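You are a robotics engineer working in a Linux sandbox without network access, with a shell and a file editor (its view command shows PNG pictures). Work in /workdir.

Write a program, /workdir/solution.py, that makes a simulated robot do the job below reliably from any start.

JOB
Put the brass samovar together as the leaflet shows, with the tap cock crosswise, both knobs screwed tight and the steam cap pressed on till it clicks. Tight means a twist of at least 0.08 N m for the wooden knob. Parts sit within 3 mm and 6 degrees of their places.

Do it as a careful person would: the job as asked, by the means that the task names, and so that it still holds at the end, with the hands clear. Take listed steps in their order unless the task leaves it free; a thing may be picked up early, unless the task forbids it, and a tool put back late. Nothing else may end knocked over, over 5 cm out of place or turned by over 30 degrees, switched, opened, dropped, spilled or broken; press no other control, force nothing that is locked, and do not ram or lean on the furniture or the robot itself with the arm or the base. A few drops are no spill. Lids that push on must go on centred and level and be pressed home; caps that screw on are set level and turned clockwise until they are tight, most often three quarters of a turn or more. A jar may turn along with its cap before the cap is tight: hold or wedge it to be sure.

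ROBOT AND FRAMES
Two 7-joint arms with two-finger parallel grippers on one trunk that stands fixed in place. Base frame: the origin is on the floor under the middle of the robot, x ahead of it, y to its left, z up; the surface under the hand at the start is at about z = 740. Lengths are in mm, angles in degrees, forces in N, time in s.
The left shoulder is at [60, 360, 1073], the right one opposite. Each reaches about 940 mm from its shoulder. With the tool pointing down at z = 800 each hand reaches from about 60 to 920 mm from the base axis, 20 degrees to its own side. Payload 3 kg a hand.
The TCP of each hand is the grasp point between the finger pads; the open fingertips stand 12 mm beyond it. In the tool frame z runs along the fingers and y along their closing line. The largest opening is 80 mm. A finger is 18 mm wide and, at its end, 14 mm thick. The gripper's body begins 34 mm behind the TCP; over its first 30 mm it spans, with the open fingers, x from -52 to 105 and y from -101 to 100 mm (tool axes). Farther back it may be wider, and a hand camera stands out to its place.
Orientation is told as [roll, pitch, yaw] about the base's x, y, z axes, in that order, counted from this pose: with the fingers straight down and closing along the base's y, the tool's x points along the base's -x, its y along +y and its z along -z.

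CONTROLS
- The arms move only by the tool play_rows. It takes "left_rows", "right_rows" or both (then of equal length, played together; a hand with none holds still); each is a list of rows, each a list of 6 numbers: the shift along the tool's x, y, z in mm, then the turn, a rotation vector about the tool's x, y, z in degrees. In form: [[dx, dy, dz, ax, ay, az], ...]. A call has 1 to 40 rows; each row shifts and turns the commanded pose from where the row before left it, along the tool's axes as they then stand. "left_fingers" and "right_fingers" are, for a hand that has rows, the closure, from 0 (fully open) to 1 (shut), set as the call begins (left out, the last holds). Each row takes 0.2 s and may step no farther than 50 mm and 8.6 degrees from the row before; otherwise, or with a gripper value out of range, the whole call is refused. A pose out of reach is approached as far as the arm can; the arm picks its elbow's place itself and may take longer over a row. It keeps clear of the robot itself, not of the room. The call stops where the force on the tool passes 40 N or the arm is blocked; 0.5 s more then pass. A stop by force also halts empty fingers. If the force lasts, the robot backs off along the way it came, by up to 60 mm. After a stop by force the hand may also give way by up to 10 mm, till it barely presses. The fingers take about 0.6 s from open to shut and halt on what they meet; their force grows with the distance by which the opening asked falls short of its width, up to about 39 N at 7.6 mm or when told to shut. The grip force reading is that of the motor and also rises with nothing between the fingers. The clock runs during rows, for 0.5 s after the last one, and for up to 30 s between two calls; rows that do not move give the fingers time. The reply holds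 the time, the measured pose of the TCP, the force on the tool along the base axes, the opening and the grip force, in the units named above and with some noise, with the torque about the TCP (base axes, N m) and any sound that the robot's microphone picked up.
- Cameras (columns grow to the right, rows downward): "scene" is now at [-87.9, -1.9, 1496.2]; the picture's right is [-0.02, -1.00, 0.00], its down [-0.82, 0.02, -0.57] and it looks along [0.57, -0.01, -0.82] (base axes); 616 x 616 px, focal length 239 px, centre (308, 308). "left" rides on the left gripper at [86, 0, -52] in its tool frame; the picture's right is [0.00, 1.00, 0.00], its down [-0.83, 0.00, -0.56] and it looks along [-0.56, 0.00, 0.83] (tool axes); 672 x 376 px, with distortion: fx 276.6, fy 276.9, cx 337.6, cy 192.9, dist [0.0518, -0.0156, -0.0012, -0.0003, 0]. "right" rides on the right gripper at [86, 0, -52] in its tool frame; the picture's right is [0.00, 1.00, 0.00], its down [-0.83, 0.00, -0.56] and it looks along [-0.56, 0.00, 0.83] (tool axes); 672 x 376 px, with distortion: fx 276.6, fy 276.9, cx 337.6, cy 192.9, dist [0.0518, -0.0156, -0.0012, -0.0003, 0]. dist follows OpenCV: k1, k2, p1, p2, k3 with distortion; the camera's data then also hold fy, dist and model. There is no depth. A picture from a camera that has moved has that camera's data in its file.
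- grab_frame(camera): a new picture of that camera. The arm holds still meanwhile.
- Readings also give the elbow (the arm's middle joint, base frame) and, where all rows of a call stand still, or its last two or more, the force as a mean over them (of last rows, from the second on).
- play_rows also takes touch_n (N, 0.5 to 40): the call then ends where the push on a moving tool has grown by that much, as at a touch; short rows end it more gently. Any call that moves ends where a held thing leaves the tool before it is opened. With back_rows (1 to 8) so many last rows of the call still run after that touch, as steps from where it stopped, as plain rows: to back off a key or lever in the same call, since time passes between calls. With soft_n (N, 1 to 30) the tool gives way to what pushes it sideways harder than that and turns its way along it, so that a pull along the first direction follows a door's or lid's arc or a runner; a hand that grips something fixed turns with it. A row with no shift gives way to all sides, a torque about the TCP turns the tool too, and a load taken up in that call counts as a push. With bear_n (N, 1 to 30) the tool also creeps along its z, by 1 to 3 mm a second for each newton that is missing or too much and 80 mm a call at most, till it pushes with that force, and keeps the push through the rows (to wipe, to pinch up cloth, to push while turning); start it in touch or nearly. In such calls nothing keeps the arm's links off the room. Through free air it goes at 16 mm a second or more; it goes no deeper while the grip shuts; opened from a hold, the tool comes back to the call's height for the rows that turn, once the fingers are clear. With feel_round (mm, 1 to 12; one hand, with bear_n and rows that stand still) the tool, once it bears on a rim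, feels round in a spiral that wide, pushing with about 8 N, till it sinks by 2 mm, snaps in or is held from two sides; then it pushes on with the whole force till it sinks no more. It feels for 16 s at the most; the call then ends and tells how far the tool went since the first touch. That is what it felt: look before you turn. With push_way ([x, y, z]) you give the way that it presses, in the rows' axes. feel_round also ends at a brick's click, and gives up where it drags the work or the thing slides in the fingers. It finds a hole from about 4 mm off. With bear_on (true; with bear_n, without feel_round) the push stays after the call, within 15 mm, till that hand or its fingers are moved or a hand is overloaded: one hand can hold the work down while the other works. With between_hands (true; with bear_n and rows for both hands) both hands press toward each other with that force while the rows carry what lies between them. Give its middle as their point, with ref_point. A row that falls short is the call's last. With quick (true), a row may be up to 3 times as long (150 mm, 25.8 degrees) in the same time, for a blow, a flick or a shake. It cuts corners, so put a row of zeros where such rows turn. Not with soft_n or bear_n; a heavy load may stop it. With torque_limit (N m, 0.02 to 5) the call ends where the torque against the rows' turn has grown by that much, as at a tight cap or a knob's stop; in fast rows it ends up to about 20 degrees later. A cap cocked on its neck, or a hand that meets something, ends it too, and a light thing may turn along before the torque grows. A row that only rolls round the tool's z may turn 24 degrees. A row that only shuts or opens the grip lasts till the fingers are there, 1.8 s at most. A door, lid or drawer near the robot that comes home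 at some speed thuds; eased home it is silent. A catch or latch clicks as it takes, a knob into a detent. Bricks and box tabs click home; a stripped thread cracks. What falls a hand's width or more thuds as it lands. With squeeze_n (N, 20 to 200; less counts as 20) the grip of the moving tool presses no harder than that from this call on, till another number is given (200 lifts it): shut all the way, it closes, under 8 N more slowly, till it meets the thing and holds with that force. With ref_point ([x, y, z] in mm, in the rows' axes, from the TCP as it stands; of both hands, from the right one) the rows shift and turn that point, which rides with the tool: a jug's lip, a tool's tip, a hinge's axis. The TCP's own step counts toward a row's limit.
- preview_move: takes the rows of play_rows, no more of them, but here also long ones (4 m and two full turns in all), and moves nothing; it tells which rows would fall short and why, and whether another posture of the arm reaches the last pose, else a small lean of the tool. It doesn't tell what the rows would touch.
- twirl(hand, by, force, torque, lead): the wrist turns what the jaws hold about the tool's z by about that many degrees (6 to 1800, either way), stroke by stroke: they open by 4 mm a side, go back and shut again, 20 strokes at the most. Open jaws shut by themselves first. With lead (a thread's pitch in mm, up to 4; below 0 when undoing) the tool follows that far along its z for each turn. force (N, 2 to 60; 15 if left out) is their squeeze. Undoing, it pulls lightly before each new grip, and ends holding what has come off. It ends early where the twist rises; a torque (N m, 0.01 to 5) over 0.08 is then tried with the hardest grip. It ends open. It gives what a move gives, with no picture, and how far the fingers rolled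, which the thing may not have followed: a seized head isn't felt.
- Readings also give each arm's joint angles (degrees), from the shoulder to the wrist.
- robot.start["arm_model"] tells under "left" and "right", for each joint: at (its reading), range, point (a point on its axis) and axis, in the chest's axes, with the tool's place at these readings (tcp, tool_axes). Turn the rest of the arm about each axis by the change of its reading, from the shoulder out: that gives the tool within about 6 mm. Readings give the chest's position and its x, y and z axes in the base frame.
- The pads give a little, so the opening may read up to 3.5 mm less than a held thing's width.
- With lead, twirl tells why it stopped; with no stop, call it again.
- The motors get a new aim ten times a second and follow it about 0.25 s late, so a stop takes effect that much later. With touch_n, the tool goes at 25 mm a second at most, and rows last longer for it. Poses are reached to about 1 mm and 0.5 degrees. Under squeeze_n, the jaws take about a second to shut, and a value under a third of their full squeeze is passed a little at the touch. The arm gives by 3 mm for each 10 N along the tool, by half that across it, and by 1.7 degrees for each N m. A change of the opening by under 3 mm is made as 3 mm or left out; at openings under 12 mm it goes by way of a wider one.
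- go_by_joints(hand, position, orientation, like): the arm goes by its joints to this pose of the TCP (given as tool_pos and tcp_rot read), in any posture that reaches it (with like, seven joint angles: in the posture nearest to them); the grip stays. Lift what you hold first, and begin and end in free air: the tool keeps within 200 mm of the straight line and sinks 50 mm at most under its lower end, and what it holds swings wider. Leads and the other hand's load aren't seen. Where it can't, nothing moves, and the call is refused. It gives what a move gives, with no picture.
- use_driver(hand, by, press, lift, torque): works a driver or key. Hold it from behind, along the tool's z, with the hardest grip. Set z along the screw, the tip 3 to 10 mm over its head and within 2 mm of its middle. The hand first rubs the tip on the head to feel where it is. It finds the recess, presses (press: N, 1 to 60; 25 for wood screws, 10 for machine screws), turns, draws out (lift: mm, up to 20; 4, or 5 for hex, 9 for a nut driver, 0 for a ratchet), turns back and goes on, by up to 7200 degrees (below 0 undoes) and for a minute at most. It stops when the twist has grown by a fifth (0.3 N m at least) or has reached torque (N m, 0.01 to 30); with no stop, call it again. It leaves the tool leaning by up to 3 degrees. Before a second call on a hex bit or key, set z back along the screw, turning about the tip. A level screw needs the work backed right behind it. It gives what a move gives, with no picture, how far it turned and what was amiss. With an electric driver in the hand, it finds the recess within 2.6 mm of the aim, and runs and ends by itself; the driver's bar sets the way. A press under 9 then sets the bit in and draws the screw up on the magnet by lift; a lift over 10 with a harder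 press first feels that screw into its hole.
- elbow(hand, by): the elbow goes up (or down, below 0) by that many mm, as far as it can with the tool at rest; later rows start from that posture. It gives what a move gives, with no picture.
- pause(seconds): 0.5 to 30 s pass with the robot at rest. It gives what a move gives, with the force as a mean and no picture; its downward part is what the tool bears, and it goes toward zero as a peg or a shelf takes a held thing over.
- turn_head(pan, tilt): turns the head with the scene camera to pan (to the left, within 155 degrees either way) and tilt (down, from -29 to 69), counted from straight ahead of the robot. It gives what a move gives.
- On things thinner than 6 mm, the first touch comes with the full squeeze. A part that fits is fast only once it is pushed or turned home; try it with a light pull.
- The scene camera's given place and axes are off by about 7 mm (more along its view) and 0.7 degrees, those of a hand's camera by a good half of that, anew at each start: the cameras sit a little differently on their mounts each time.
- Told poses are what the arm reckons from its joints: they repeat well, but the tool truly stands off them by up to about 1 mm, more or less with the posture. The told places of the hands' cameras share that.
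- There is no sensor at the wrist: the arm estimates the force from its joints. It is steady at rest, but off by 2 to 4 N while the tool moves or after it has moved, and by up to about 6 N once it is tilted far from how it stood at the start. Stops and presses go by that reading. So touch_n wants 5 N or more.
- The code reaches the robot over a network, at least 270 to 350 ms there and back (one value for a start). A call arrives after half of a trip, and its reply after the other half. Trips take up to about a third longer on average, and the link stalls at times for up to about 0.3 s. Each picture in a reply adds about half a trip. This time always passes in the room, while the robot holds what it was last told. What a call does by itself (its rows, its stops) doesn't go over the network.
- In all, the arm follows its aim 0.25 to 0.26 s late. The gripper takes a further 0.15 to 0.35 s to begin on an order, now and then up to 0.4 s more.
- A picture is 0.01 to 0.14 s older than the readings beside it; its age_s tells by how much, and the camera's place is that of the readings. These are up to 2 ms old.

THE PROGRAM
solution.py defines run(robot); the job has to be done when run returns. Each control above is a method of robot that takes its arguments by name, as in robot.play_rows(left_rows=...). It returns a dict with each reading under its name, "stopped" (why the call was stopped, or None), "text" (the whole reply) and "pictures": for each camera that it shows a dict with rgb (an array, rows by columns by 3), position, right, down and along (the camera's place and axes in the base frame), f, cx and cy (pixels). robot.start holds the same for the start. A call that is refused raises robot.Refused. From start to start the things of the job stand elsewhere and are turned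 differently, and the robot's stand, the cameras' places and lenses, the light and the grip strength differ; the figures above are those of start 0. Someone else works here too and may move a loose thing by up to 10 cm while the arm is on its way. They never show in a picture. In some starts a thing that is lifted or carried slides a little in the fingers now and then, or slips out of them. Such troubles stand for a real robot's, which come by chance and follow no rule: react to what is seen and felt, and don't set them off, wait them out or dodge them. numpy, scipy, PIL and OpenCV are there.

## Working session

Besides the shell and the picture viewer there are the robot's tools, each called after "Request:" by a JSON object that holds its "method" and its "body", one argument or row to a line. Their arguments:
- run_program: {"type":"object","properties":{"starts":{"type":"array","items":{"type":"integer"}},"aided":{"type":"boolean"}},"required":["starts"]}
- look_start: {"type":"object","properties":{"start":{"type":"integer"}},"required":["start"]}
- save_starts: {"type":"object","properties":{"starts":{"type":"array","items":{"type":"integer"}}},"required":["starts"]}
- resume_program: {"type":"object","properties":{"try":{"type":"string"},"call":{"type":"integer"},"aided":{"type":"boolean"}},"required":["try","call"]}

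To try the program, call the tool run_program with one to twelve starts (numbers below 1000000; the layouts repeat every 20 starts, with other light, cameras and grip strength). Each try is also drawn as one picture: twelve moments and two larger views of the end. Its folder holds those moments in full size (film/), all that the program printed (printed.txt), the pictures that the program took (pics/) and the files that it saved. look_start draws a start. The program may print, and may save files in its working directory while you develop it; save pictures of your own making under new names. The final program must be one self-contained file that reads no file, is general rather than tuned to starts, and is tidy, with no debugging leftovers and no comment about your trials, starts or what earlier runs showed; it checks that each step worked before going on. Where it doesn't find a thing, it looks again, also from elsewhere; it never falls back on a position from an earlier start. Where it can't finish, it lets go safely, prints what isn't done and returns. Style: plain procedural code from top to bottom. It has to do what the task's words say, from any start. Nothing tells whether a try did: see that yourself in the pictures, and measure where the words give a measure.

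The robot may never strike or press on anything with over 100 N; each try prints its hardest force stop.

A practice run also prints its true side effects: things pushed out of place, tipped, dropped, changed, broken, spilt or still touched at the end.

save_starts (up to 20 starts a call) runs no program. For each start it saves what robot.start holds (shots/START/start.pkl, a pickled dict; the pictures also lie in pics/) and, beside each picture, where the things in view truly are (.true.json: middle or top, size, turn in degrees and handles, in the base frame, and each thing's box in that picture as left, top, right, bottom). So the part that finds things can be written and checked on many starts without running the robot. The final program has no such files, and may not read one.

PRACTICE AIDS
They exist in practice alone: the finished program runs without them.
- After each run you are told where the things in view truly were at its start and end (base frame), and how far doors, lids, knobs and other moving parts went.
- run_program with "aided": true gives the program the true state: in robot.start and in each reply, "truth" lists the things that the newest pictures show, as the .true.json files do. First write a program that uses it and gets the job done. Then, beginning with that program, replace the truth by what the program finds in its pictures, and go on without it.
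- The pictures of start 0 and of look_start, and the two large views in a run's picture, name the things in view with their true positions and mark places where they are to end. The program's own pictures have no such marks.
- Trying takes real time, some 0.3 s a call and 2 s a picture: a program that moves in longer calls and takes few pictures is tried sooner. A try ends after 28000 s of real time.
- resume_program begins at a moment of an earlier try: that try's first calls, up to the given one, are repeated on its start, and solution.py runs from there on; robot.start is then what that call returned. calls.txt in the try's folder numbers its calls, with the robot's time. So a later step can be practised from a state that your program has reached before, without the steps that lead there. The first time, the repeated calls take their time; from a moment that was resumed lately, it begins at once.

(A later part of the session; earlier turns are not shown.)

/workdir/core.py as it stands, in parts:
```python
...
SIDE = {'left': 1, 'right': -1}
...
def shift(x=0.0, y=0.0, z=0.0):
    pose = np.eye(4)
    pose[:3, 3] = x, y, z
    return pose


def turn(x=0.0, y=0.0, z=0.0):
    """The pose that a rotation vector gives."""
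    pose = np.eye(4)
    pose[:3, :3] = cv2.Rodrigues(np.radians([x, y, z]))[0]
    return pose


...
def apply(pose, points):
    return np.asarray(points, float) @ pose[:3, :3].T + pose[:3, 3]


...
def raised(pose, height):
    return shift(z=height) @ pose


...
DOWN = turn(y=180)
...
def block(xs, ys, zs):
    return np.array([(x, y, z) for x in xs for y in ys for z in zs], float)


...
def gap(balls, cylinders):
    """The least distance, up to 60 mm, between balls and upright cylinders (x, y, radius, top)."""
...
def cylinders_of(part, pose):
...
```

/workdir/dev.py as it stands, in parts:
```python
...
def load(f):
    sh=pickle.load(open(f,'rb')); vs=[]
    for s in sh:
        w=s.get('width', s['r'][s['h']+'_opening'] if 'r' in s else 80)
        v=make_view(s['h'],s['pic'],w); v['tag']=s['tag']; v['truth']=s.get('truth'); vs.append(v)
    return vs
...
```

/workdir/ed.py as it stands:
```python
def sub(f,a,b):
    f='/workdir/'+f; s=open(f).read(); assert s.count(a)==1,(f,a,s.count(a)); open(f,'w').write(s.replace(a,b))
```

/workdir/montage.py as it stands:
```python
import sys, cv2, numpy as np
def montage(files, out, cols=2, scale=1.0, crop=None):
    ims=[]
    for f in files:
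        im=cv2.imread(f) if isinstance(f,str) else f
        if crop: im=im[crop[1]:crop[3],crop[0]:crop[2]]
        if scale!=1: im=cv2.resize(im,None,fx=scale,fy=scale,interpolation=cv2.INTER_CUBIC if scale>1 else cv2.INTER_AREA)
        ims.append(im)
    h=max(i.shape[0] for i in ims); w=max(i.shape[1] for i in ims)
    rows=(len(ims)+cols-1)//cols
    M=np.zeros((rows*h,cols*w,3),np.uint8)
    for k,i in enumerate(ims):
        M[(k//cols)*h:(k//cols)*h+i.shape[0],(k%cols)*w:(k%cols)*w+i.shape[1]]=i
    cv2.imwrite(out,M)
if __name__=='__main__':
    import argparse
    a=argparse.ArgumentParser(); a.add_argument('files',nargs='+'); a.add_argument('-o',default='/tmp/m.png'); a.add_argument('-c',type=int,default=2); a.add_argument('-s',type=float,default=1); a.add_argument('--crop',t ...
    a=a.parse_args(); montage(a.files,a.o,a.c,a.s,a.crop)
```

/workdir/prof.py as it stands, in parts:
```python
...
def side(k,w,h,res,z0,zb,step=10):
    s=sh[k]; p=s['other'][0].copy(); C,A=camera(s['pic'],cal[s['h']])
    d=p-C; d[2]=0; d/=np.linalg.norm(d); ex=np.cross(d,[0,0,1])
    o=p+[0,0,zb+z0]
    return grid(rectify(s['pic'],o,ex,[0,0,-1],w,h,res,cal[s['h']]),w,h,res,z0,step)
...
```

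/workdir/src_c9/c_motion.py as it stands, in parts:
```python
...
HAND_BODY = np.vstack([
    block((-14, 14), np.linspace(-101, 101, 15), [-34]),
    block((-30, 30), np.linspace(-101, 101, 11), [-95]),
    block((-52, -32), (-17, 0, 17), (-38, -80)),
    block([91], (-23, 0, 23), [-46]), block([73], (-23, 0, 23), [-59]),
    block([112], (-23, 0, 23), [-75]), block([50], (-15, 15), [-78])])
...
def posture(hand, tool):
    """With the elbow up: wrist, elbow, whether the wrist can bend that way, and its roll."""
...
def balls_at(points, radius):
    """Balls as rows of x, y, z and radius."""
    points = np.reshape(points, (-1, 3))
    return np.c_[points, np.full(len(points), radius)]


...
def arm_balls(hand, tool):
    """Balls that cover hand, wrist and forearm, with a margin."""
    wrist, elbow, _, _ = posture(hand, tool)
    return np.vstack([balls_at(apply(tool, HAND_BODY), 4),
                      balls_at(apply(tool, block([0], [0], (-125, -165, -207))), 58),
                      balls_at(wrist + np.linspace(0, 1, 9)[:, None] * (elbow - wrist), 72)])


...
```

View /tmp/m.png

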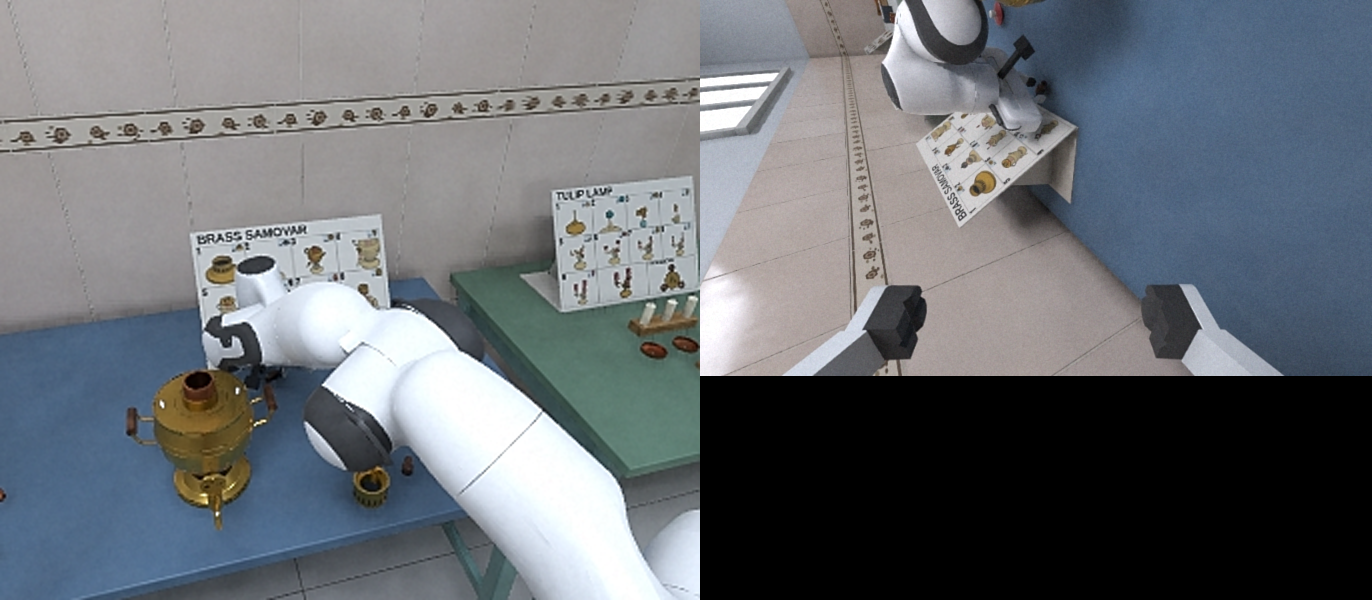

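```bash
cd /workdir && python3 - <<'EOF'
from ed import sub
sub('src/c_motion.py', '''    """Balls that cover hand, wrist and forearm, with a margin."""
    wrist, elbow, _, _ = posture(hand, tool)
    return np.vstack([balls_at(apply(tool, HAND_BODY), 4),
                      balls_at(apply(tool, block([0], [0], (-125, -165, -207))), 58),
                      balls_at(wrist + np.linspace(0, 1, 9)[:, None] * (elbow - wrist), 72)])
''', '''    """Balls that cover hand, wrist and forearm, with a margin. The wrist bulges out on the inner side."""
    wrist, elbow, _, _ = posture(hand, tool)
    forearm = wrist + np.linspace(0, 1, 9)[:, None] * (elbow - wrist)
    inward = SIDE[hand] * np.cross(tool[:3, 2], tool[:3, 3] - wrist) / 88
    return np.vstack([balls_at(apply(tool, HAND_BODY), 4),
                      balls_at(apply(tool, block([0], [0], (-125, -165, -207))), 58),
                      balls_at(forearm, 72), balls_at(forearm[:5] + np.outer((85, 80, 70, 60, 45), inward), 60)])
''')
EOF
python3 build.py tail.py; cat > t36.py <<'EOF'
from dev import *
import json
def drawb(f, items, crop, k):
    im=cv2.imread(f); j=json.load(open(f[:-4]+'.json'))
    x0,y0,x1,y1=crop; im=cv2.resize(im[y0:y1,x0:x1],None,fx=k,fy=k,interpolation=cv2.INTER_CUBIC)
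    for hand,tool in items:
        b=arm_balls(hand,tool); b=b[b[:,3]>10]
        for n,(x,y,z,r) in enumerate(b):
            d=np.array([x,y,z])-j['position']; zc=d@j['along']
            u=j['cx']+j['f']*(d@j['right'])/zc; v=j['cy']+j['f']*(d@j['down'])/zc
            if n in(0,2,3,7) or n>=12: cv2.circle(im,(int((u-x0)*k),int((v-y0)*k)),int(j['f']*r/np.linalg.norm(d)*k),(0,0,255) if n>=12 else (0,200,0),1)
    return im
def T(p,r):
    t=shift(*p); t[:3,:3]=Rotation.from_euler('xyz',r,degrees=True).as_matrix(); return t@DOWN
a=drawb('runs/031_start192/pics/266_scene.png',[('right',T([825.8,-169.3,768.3],[0,-9.9,-31.3]))],(200,230,400,400),3)
b=drawb('start0/pics/000_scene.png',[('right',T([406.8,-56.4,1064],[0,0,0])),('left',T([499.5,363.5,1010.2],[0,0,0]))],(60,100,460,355),2)
cv2.imwrite('/tmp/m.png',np.hstack([a,b]))
EOF
python3 t36.py
```

```text
(no output)
```

View /tmp/m.png

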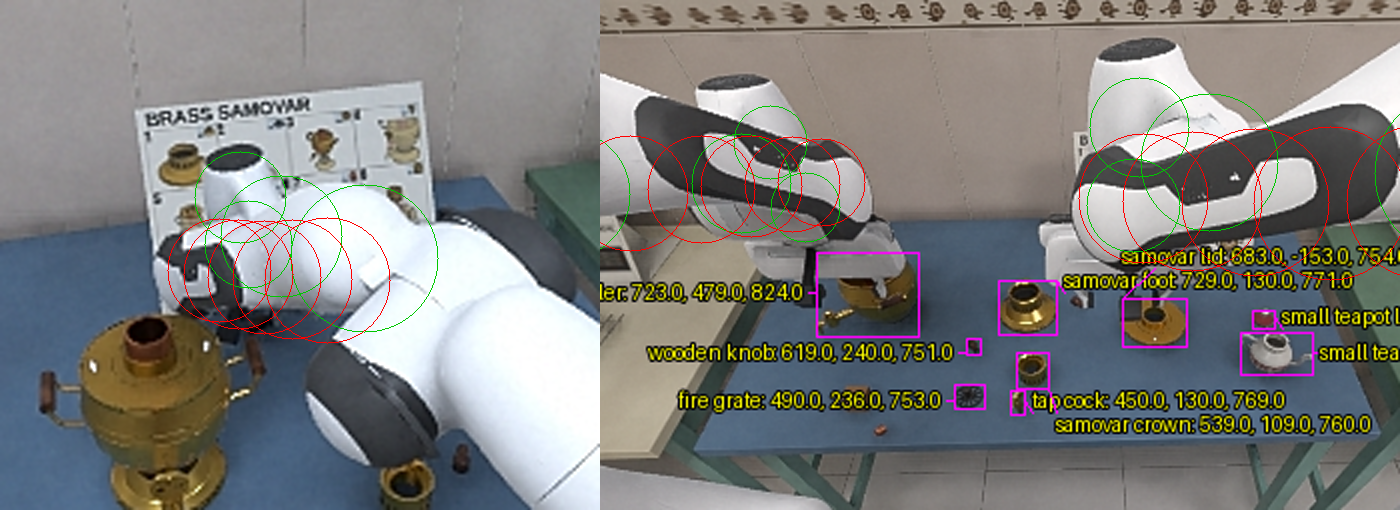

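```bash
cd /workdir && cat > t37.py <<'EOF'
from dev import *
S=pickle.load(open('shots/0/start.pkl','rb')); A=S['arm_model']['right']
print({k:(type(v),len(v)) for k,v in A.items()} if isinstance(A,dict) else A)
J=A['joints'] if 'joints' in A else None
q=[30.3,68.8,-24.9,61.1,20.7,47.7,39.9]
T=np.eye(4); base=shift(0,0,1073)
for j,a in zip(J,q):
    p,ax=np.array(j['point'],float),np.array(j['axis'],float)
    print(apply(base@T,p),T[:3,:3]@ax)
    T=T@shift(*p)@turn(*ax*(a-j['at']))@shift(*-p)
print('tcp',apply(base@T,A['tcp']))
t=shift(825.8,-169.3,768.3); t[:3,:3]=Rotation.from_euler('xyz',[0,-9.9,-31.3],degrees=True).as_matrix(); t=t@DOWN
w,e,_,_=posture('right',t); print('model wrist',w,'elbow',e,'inward',-np.cross(t[:3,2],t[:3,3]-w)/88)
site=shift(600,-20,794)@turn(z=180)
cyl=np.vstack([cylinders_of('boiler',site),cylinders_of('lid',raised(site,119))])
b=arm_balls('right',t); print([round(gap(x[None],cyl)) for x in b[b[:,3]>10]])
EOF
python3 t37.py
```

```text
{'at': (<class 'list'>, 7), 'range': (<class 'list'>, 7), 'point': (<class 'list'>, 7), 'axis': (<class 'list'>, 7), 'slides': (<class 'list'>, 7), 'tcp': (<class 'list'>, 3), 'tool_axes': (<class 'list'>, 3)}Traceback (most recent call last):
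  File "/workdir/t37.py", line 7, in <module>
    for j,a in zip(J,q):
               ~~~^^^^^
TypeError: 'NoneType' object is not iterable
```

```bash
cd /workdir && ls && wc -l src/*.py && cat t37.py && cat src/c_motion.py
```

```text
build.py
cal1.py
cal4.pkl
core.py
dev.py
drops.py
e1.py
e10.py
e2.py
e3.py
e4.py
e5.py
e6.py
e7.py
e8.py
e9.py
ed.py
lg.sh
lib.py
lib2.py
log.txt
montage.py
pics
prof.py
runs
shots
solution.py
src
src_c4
src_c5
src_c6
src_c7
src_c8
src_c9
start0
t.py
t1.py
t10.py
t11.py
t12.py
t13.py
t14.py
t15.py
t16.py
t17.py
t18.py
t19.py
t2.py
t20.py
t21.py
t22.py
t23.py
t24.py
t25.py
t26.py
t27.py
t28.py
t29.py
t3.py
t30.py
t31.py
t32.py
t33.py
t34.py
t35.py
t36.py
t37.py
t4.py
t5.py
t6.py
t7.py
t8.py
t9.py
tail.py
tests.py
tests2.py
tests3.py
v1.py
view1.py
view2.py
vis.py
   98 src/a_base.py
  144 src/b_parts.py
  313 src/b_vision.py
  205 src/c_motion.py
  338 src/d_plan.py
  270 src/e_look.py
  408 src/f_task.py
 1776 total
from dev import *
S=pickle.load(open('shots/0/start.pkl','rb')); A=S['arm_model']['right']
print({k:(type(v),len(v)) for k,v in A.items()} if isinstance(A,dict) else A)
J=A['joints'] if 'joints' in A else None
q=[30.3,68.8,-24.9,61.1,20.7,47.7,39.9]
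T=np.eye(4); base=shift(0,0,1073)
for j,a in zip(J,q):
    p,ax=np.array(j['point'],float),np.array(j['axis'],float)
    print(apply(base@T,p),T[:3,:3]@ax)
    T=T@shift(*p)@turn(*ax*(a-j['at']))@shift(*-p)
print('tcp',apply(base@T,A['tcp']))
t=shift(825.8,-169.3,768.3); t[:3,:3]=Rotation.from_euler('xyz',[0,-9.9,-31.3],degrees=True).as_matrix(); t=t@DOWN
w,e,_,_=posture('right',t); print('model wrist',w,'elbow',e,'inward',-np.cross(t[:3,2],t[:3,3]-w)/88)
site=shift(600,-20,794)@turn(z=180)
cyl=np.vstack([cylinders_of('boiler',site),cylinders_of('lid',raised(site,119))])
b=arm_balls('right',t); print([round(gap(x[None],cyl)) for x in b[b[:,3]>10]])

# ---------------------------------------------------------------- the arms' shape and reach

HAND_BODY = np.vstack([
    block((-14, 14), np.linspace(-101, 101, 15), [-34]),
    block((-30, 30), np.linspace(-101, 101, 11), [-95]),
    block((-52, -32), (-17, 0, 17), (-38, -80)),
    block([91], (-23, 0, 23), [-46]), block([73], (-23, 0, 23), [-59]),
    block([112], (-23, 0, 23), [-75]), block([50], (-15, 15), [-78])])
STILL = [0.0] * 6


def shoulder(hand):
    return np.array([60.0, 360.0 * SIDE[hand], 1073.0])


def hands_for(pose):
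    """Both hands, first the one for which a place is at the easier distance."""
    return sorted(HANDS, key=lambda hand: abs(length((pose[:3, 3] - shoulder(hand))[:2]) - 500))


def posture(hand, tool):
    """With the elbow up: wrist, elbow, whether the wrist can bend that way, and its roll."""
    axis = tool[:3, 2]
    knuckle = tool[:3, 3] - 207 * axis
    ahead = np.cross(axis, np.cross(knuckle - shoulder(hand), (0, 0, -1)))
    offset = ahead = ahead / length(ahead)
    for _ in range(3):
        wrist = knuckle - 88 * offset
        span = wrist - shoulder(hand)
        flat = np.array([span[0], span[1], 0]) / length(span[:2])
        slope = np.arctan2(span[2], length(span[:2]))
        cosine = (392.7 ** 2 + span @ span - 326.6 ** 2) / (2 * 392.7 * length(span))
        slope -= np.arccos(np.clip(cosine, -1, 1))
        elbow = wrist - 392.7 * (flat * np.cos(slope) + (0, 0, np.sin(slope)))
        forearm = flat * np.cos(slope - 0.21) + (0, 0, np.sin(slope - 0.21))
        across = forearm - axis * (forearm @ axis)
        offset = across / length(across) if length(across - ahead * (across @ ahead)) > 0.07 else ahead
    bend = np.degrees(np.arctan2(forearm @ offset, forearm @ axis))
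    roll = SIDE[hand] * np.degrees(np.arctan2(-offset @ tool[:3, 1], -offset @ tool[:3, 0]))
    return wrist, elbow, -18 < bend < 165 and offset @ ahead > 0.3, wrap(roll + 45) - 45


def stretch(hand, tool):
    return length(posture(hand, tool)[0] - shoulder(hand))


def in_reach(hand, tool):
    wrist, _, bends, roll = posture(hand, tool)
    return 235 < length(wrist - shoulder(hand)) < 706 and bends and -192 < roll < 104


def balls_at(points, radius):
    """Balls as rows of x, y, z and radius."""
    points = np.reshape(points, (-1, 3))
    return np.c_[points, np.full(len(points), radius)]


def finger_balls(tool, width):
    near = block((-9, 0, 9), (width / 2, width / 2 + 14), (12, -9))
    near = np.vstack([near, block((-10, 10), [width / 2 + 26], [-26])])
    return balls_at(apply(tool, np.vstack([near, near * (1, -1, 1)])), 1)


def arm_balls(hand, tool):
    """Balls that cover hand, wrist and forearm, with a margin. The wrist bulges out on the inner side."""
    wrist, elbow, _, _ = posture(hand, tool)
    forearm = wrist + np.linspace(0, 1, 9)[:, None] * (elbow - wrist)
    inward = SIDE[hand] * np.cross(tool[:3, 2], tool[:3, 3] - wrist) / 88
    return np.vstack([balls_at(apply(tool, HAND_BODY), 4),
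                      balls_at(apply(tool, block([0], [0], (-125, -165, -207))), 58),
                      balls_at(forearm, 72), balls_at(forearm[:5] + np.outer((85, 80, 70, 60, 45), inward), 60)])


def gap(balls, cylinders):
    """The least distance, up to 60 mm, between balls and upright cylinders (x, y, radius, top)."""
    low, high = (balls[:, :3] - balls[:, 3:]).min(0) - 60, (balls[:, :3] + balls[:, 3:]).max(0) + 60
    near = ((cylinders[:, :2] + cylinders[:, 2:3] > low[:2]) & (cylinders[:, :2] - cylinders[:, 2:3] < high[:2]))
    cylinders = cylinders[near.all(1) & (cylinders[:, 3] > low[2])]
    aside = np.hypot(balls[:, :1] - cylinders[:, 0], balls[:, 1:2] - cylinders[:, 1]) - cylinders[:, 2]
    above = balls[:, 2:3] - cylinders[:, 3]
    apart = np.where((aside > 0) & (above > 0), np.hypot(aside, above), np.maximum(aside, above))
    return (apart - balls[:, 3:]).min(initial=60)


# ---------------------------------------------------------------- moving

def call(control, **arguments):
    reply = getattr(LINK['robot'], control)(**arguments)
    if 'left_tool_pos' in reply:
        LINK['readings'] = reply
        LINK['heard'] += str(reply.get('heard', ''))
    return reply


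def reading(hand, name):
    return LINK['readings'][hand + '_' + name]


def tool_of(hand):
    pose = shift(*BIAS.get(hand, np.zeros(3)) + reading(hand, 'tool_pos'))
    pose[:3, :3] = Rotation.from_euler('xyz', reading(hand, 'tcp_rot'), degrees=True).as_matrix()
    return pose @ DOWN


def play(hand, rows, width=None, **options):
    """Play rows, however many; gives the last reply."""
    if width is not None:
        options[hand + '_fingers'] = float(np.clip(1 - width / 80, 0, 1))
    for first in range(0, len(rows), 40):
        reply = call('play_rows', **{hand + '_rows': rows[first:first + 40]}, **options)
        if reply['stopped']:
            break
    return reply


def rows_along(poses, step):
    """Rows that lead through the poses. They are given in tenths; each makes up for the last one's rounding."""
    rows, here = [], poses[0]
    for start, end in zip(poses, poses[1:]):
        way, spin = (end - start)[:3, 3], rotation_of(inverse(start) @ end)
        count = int(max(length(way) / step, length(spin) / 8.3)) + 1
        for share in np.arange(1, count + 1) / count:
            change = inverse(here) @ shift(*way * share) @ start @ turn(*spin * share)
            rows.append([round(float(value), 1) for value in (*change[:3, 3], *rotation_of(change))])
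            here = here @ shift(*rows[-1][:3]) @ turn(*rows[-1][3:])
    return rows


def miss(hand, goal):
    """How far the tool is from a goal, a degree counting as 2 mm."""
    error = inverse(tool_of(hand)) @ goal
    return max(length(error[:3, 3]), 2 * length(rotation_of(error)))


def origin(hand):
    """Where the next rows start from. The joints' play is averaged out; a load's sag is not."""
    if hand not in AIM or miss(hand, AIM[hand]) > 1.5:
        return tool_of(hand)
    error = inverse(AIM[hand]) @ tool_of(hand)
    return AIM[hand] @ nudge(np.eye(4), 0.4 * np.r_[error[:3, 3], rotation_of(error)])


def follow(hand, poses, step, **options):
    """Go through the poses; gives why the move was stopped, or None."""
    stopped = play(hand, rows_along([origin(hand), *poses], step) + [STILL], **options)['stopped']
    AIM[hand] = tool_of(hand) if stopped else poses[-1]
    return stopped


def slide(hand, goal, step, **options):
    return follow(hand, [goal], step, **options)


def move(hand, goal, step, **options):
    """A straight move that nothing should stop."""
    stopped = slide(hand, goal, step, **options)
    if stopped:
        raise Trouble(f'the {hand} hand was stopped ({stopped})')


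def settle(hand, goal):
    """Take out what is left of the way to a pose in free air."""
    for limit in (0.5, 0.7, 0.9):
        if miss(hand, goal) > limit:
            move(hand, goal, 10)
    if miss(hand, goal) > 2.5:
        raise Trouble(f'the {hand} hand does not get to its goal')


def polar(hand, tool, roll):
    """A tool pose as bearing and distance from the shoulder, height, lean and unwound yaw."""
    away = tool[:3, 3] - shoulder(hand)
    hinge = np.cross((0, 0, -1), tool[:3, 2])
    lean = hinge * np.degrees(np.arccos(np.clip(-tool[2, 2], -1, 1))) / max(length(hinge), 1e-9)
    yaw = bearing(-(turn(*-lean) @ tool)[:3, 0])
    wound = bearing(away) + SIDE[hand] * roll
    return np.array([bearing(away), length(away[:2]), tool[2, 3], *lean[:2], wound + wrap(yaw - wound)])


def from_polar(hand, values):
    """The tool pose for polar values, drawn in or out to where the arm reaches."""
    angle, distance, height, lean_x, lean_y, yaw = values
    outward = np.array([np.cos(np.radians(angle)), np.sin(np.radians(angle)), 0])
    tool = turn(lean_x, lean_y) @ turn(z=yaw) @ DOWN
    tool[:3, 3] = shoulder(hand) * (1, 1, 0) + distance * outward + (0, 0, height)
    for _ in range(2):
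        reach = stretch(hand, tool)
        tool[:3, 3] += outward * (np.clip(reach, 230, 708) - reach)
    return tool


def route(hand, goal, height, step):
    """Poses that rise to a height, swing round the shoulder and come down on the goal."""
    start = polar(hand, tool_of(hand), reading(hand, 'joint angles')[6])
    end = polar(hand, goal, posture(hand, goal)[3])
    corners = [start, start.copy(), end.copy(), end]
    corners[1][2] = corners[2][2] = height
    poses = []
    for here, there in zip(corners, corners[1:]):
        change = there - here
        way = length([np.radians(change[0]) * max(here[1], there[1]), change[1], change[2]])
        count = int(np.ceil(max((way - 1) / (0.95 * step), length(change[3:]) / 8, 0)))
        poses += [from_polar(hand, here + change * k / count) for k in range(1, count + 1)]
    return poses[:-1] + [goal]
```

```bash
cd /workdir && cat src/a_base.py src/b_parts.py
```

```text
"""Put the brass samovar together with two arms and their hand cameras.

Poses are 4 x 4 matrices in the base frame; lengths are in mm and angles in degrees.
"""
from contextlib import suppress

import cv2
import numpy as np
from scipy.ndimage import distance_transform_edt, map_coordinates
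from scipy.optimize import least_squares
from scipy.spatial import ConvexHull
from scipy.spatial.transform import Rotation

HANDS = ('left', 'right')
SIDE = {'left': 1, 'right': -1}
OTHER = {'left': 'right', 'right': 'left'}
TABLE = 740.0

LINK = {}       # the robot and its newest readings
AIM = {}        # hand -> the pose that it was last sent to, while it is known
HELD = {}       # hand -> (part, the part's pose in the tool frame)
POSE = {}       # part -> the pose in which it rests, or rested last
STEPS = []      # the parts that are yet to be fitted or checked, in order
FITTED = set()  # the parts that are on the samovar
FAST = set()    # the parts that were felt or heard to go home
FAULTY = set()  # the fitted parts that could not be put right
ROOM = {}       # the table's top, what else stands on it, and the samovar's site
MOUNT = {}      # hand -> the correction of its camera's told pose
GAINS = {}      # hand -> the white balance of its camera
BIAS = {}       # hand -> the correction of its told position


class Trouble(Exception):
    """A step did not work out."""


# ---------------------------------------------------------------- geometry

def shift(x=0.0, y=0.0, z=0.0):
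    pose = np.eye(4)
    pose[:3, 3] = x, y, z
    return pose


def turn(x=0.0, y=0.0, z=0.0):
    """The pose that a rotation vector gives."""
    pose = np.eye(4)
    pose[:3, :3] = cv2.Rodrigues(np.radians([x, y, z]))[0]
    return pose


def inverse(pose):
    return np.linalg.inv(pose)


def apply(pose, points):
    return np.asarray(points, float) @ pose[:3, :3].T + pose[:3, 3]


def rotation_of(pose):
    return Rotation.from_matrix(pose[:3, :3]).as_rotvec(degrees=True)


def length(vector):
    return np.linalg.norm(vector, axis=-1)


def wrap(angle):
    return (angle + 180) % 360 - 180


def bearing(vector):
    return np.degrees(np.arctan2(vector[1], vector[0]))


def lean_of(pose):
    """How far a pose's z axis leans from the vertical."""
    return np.degrees(np.arccos(min(1.0, abs(pose[2, 2]))))


def nudge(pose, change, pivot=None):
    """Shift a pose and turn it about a pivot (its own origin if none), both in base axes."""
    pivot = pose[:3, 3] if pivot is None else pivot
    return shift(*pivot + change[:3]) @ turn(*change[3:]) @ shift(*-pivot) @ pose


def raised(pose, height):
    return shift(z=height) @ pose


UPRIGHT = np.eye(4)
DOWN = turn(y=180)
CAMERA = shift(86.4, 0, -52.1) @ turn(y=-34.2) @ turn(z=90)     # in the tool frame


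def tool_at(point, yaw=0.0, tilt=0.0):
    return shift(*point) @ turn(z=yaw) @ turn(y=tilt) @ DOWN


# ---------------------------------------------------------------- the parts' shapes

def block(xs, ys, zs):
    return np.array([(x, y, z) for x in xs for y in ys for z in zs], float)


def lathe(*profile, x=0.0, y=0.0):
    """Points on a turned surface, from (radius, height) pairs."""
    count = 48 if max(radius for radius, _ in profile) > 15 else 24
    angles = np.linspace(0, 2 * np.pi, count, endpoint=False)
    return np.array([(x + radius * np.cos(a), y + radius * np.sin(a), z)
                     for radius, z in profile for a in angles])


def disc(radius, z, x=0.0):
    return lathe((radius, z), (radius, z + 0.1), x=x)


def rod(start, end, radius):
    axis = np.subtract(end, start)
    ring = lathe((radius, 0))[::2, :2] @ np.linalg.svd([axis])[2][1:]
    return np.vstack([ring + start, ring + end])


def piece(colour, points, label=''):
    """A convex piece of one colour; a hole is a dark disc."""
    faces = np.unique(ConvexHull(points).equations.round(3), axis=0)
    return {'colour': colour, 'points': points, 'faces': faces, 'label': label}


# Every part stands on its origin. On the finished samovar all x axes point the way of the tap.
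SHAPES = {
    'foot': [piece('brass', lathe((65.6, 0.5), (65.6, 7.5), (38, 27))),
             piece('brass', lathe((35.5, 24), (35.5, 61.5))),
             piece('hole', disc(30.7, 60.8))],
    'grate': [piece('iron', lathe((29.6, 0.5), (29.6, 3.5))),
              piece('iron', lathe((6, 3), (7.5, 18), (7.5, 25.5)))],
    'boiler': [piece('brass', lathe((41, 0), (48, 8), (69.5, 42), (77.7, 72), (78.7, 92), (73, 125))),
               piece('copper', lathe((23.5, 126), (23.5, 168))),
               piece('hole', disc(19.8, 168), 'chimney'),
               piece('brass', rod((68, 0, 40), (114, 0, 40), 6.7)),
               piece('brass', lathe((11, 25), (11, 53.3), x=122.5), 'socket'),
               piece('hole', disc(6.5, 53.3, x=122.5), 'socket'),
               piece('brass', rod((134, 0, 40), (150, 0, 38), 5)),
               piece('brass', rod((151, 0, 37), (155, 0, 15), 4.5)),
               piece('wood', rod((-22, 108, 109), (22, 108, 109), 7.3)),
               piece('wood', rod((-22, -108, 109), (22, -108, 109), 7.3))],
    'cock': [piece('brass', lathe((5.6, 1), (5.9, 22))),
             piece('brass', lathe((9.3, 22.3), (9.3, 26))),
             piece('brass', np.array([(x, side * y, z) for x in (-2.8, 2.8) for side in (-1, 1)
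                                      for y, z in ((5, 26), (16, 36), (19, 48), (10, 58))], float))],
    'lid': [piece('brass', lathe((65, 0.5), (73.2, 6.5), (73.2, 10.3))),
            piece('brass', lathe((28, 10), (28, 29))),
            piece('steel', lathe((2.6, 11), (2.6, 21), y=58), 'stud 1'),
            piece('steel', lathe((2.6, 11), (2.6, 21), y=-58), 'stud 2'),
            piece('brass', lathe((4.3, 11), (4.3, 21), x=-56), 'vent'),
            piece('hole', disc(1.8, 21, x=-56), 'vent')],
    'knob': [piece('wood', lathe((6.7, 0.3), (6.9, 13))),
             piece('wood', lathe((6.7, 12), (10.1, 19), (9.8, 30.7), (6.7, 34.3)))],
    'cap': [piece('copper', lathe((7.8, 0.2), (7.8, 16.3), (2.3, 19.3))),
            piece('copper', lathe((2.2, 19), (2.2, 23)))],
    'crown': [piece('brass', lathe((28.7, 0.5), (29.5, 26), (29.5, 39.6))),
              piece('hole', disc(18.8, 29))],
    'teapot': [piece('china', lathe((24, 0.5), (24, 11))),
               piece('china', lathe((25, 10), (38, 21), (40.5, 34), (37, 47), (25, 60))),
               piece('china', lathe((24, 58), (24, 71.7))),
               piece('hole', disc(20.2, 71.7)),
               piece('china', rod((0, -36, 28), (0, -57, 37), 6)),
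               piece('china', rod((0, -57, 38), (0, -63, 59), 5.6)),
               piece('china', rod((0, -62, 56), (0, -72, 66), 5.2)),
               piece('china', rod((0, 34, 52), (0, 56, 56), 4.3)),
               piece('china', rod((0, 56, 56), (0, 65, 44), 4.3)),
               piece('china', rod((0, 65, 44), (0, 52, 29), 4.3))],
    'teapot lid': [piece('china', lathe((19.7, 0), (19.7, 6))),
                   piece('red', lathe((24.2, 6), (24.2, 8.5), (6, 15))),
                   piece('china', lathe((5, 15), (7.7, 20), (7.7, 28), (5, 30)))],
    'block': [piece('wood', block((-22, 22), (-22, 22), (0, 30)))],
}

# For finding a part: its colour, the height and radius of its bulk, and the yaws worth trying.
BULK = {'boiler': ('brass', 80, 70, range(0, 360, 8)),
        'lid': ('brass', 10, 68, [0]),
        'foot': ('brass', 12, 58, [0]),
        'teapot': ('china', 42, 34, range(0, 360, 10)),
        'block': ('wood', 25, 20, range(0, 90, 15)),
        'crown': ('brass', 25, 28, [0]),
        'grate': ('iron', 3, 28, [0]),
        'teapot lid': ('red', 9, 22, [0]),
        'cock': ('brass', 40, 9, range(0, 180, 15)),
        'knob': ('wood', 24, 9, [0]),
        'cap': ('copper', 12, 7, [0])}

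# The ways in which a part can lie on its side or on its head, with its bulk over the origin.
LYING = {'knob': [shift(z=height) @ turn(y=tilt) @ shift(z=-19)
                  for tilt, height in ((92, 10.5), (79.5, 10.5), (142, 15.7), (180, 15.3))],
         'cap': [shift(z=8) @ turn(y=90) @ shift(z=-10)],
         'cock': [shift(z=6.3) @ turn(y=101.5) @ shift(z=-40)],
         'crown': [shift(z=29.2) @ turn(y=87) @ shift(z=-20), shift(z=39.8) @ turn(y=180)],
         'teapot': [shift(z=38) @ turn(y=tilt) @ turn(z=roll) @ shift(z=-35)
                    for tilt, roll in ((57, 48), (57, 132), (118, 18), (118, 162))]}

# For taking a part upright: the height of the TCP on it, and its width there.
GRIPS = {'foot': (50, 72), 'grate': (20, 14.6), 'boiler': (153, 47), 'cock': (46, 37), 'lid': (31, 55.6),
         'knob': (31, 19.2), 'cap': (20.5, 15), 'crown': (35, 58), 'teapot': (75.5, 47.6),
         'teapot lid': (29, 15)}

# For taking it lying: the same at its lower end and at its middle, and its length if it has flat ends.
SIDE_GRIPS = {'knob': ((2, 13), (17.3, 20), 34), 'cap': ((-3, 15), (11.6, 15), 23),
              'cock': ((4, 11.4), (12, 11.4), None), 'crown': ((5, 57.6), (20, 58), None),
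              'teapot': ((-1.5, 47.6), (None, None), None)}

# In the leaflet's order: what a part goes on, its place there, how deep it goes in, what marks the spot.
SEATS = {'grate': ('foot', (0, 0, 46), 16, None),
         'boiler': ('foot', (0, 0, 54), 8, None),
         'cock': ('boiler', (122.5, 0, 32), 21, 'socket'),
         'lid': ('boiler', (0, 0, 119), 45, 'chimney'),
         'knob 1': ('lid', (0, 58, 11), 11, 'stud 1'),
         'knob 2': ('lid', (0, -58, 11), 11, 'stud 2'),
         'cap': ('lid', (-56, 0, 11), 10, 'vent'),
         'crown': ('boiler', (0, 0, 148), 20, 'chimney'),
         'teapot': ('crown', (0, 0, 30), 10, None),
         'teapot lid': ('teapot', (0, 0, 66.5), 6, None)}


def kind(part):
    return part.rstrip(' 12')


def lies(part, pose):
    return kind(part) in LYING and pose[2, 2] < 0.7


def rests(part):
    return [UPRIGHT, *LYING.get(kind(part), [])]


def rest_of(part, pose):
    """The way of resting on the table that comes nearest to a pose."""
    return min(rests(part), key=lambda rest: length((rest - pose)[2, :3]))


def resting(rest, x, y, yaw):
    return shift(x, y, TABLE) @ turn(z=yaw) @ rest
```

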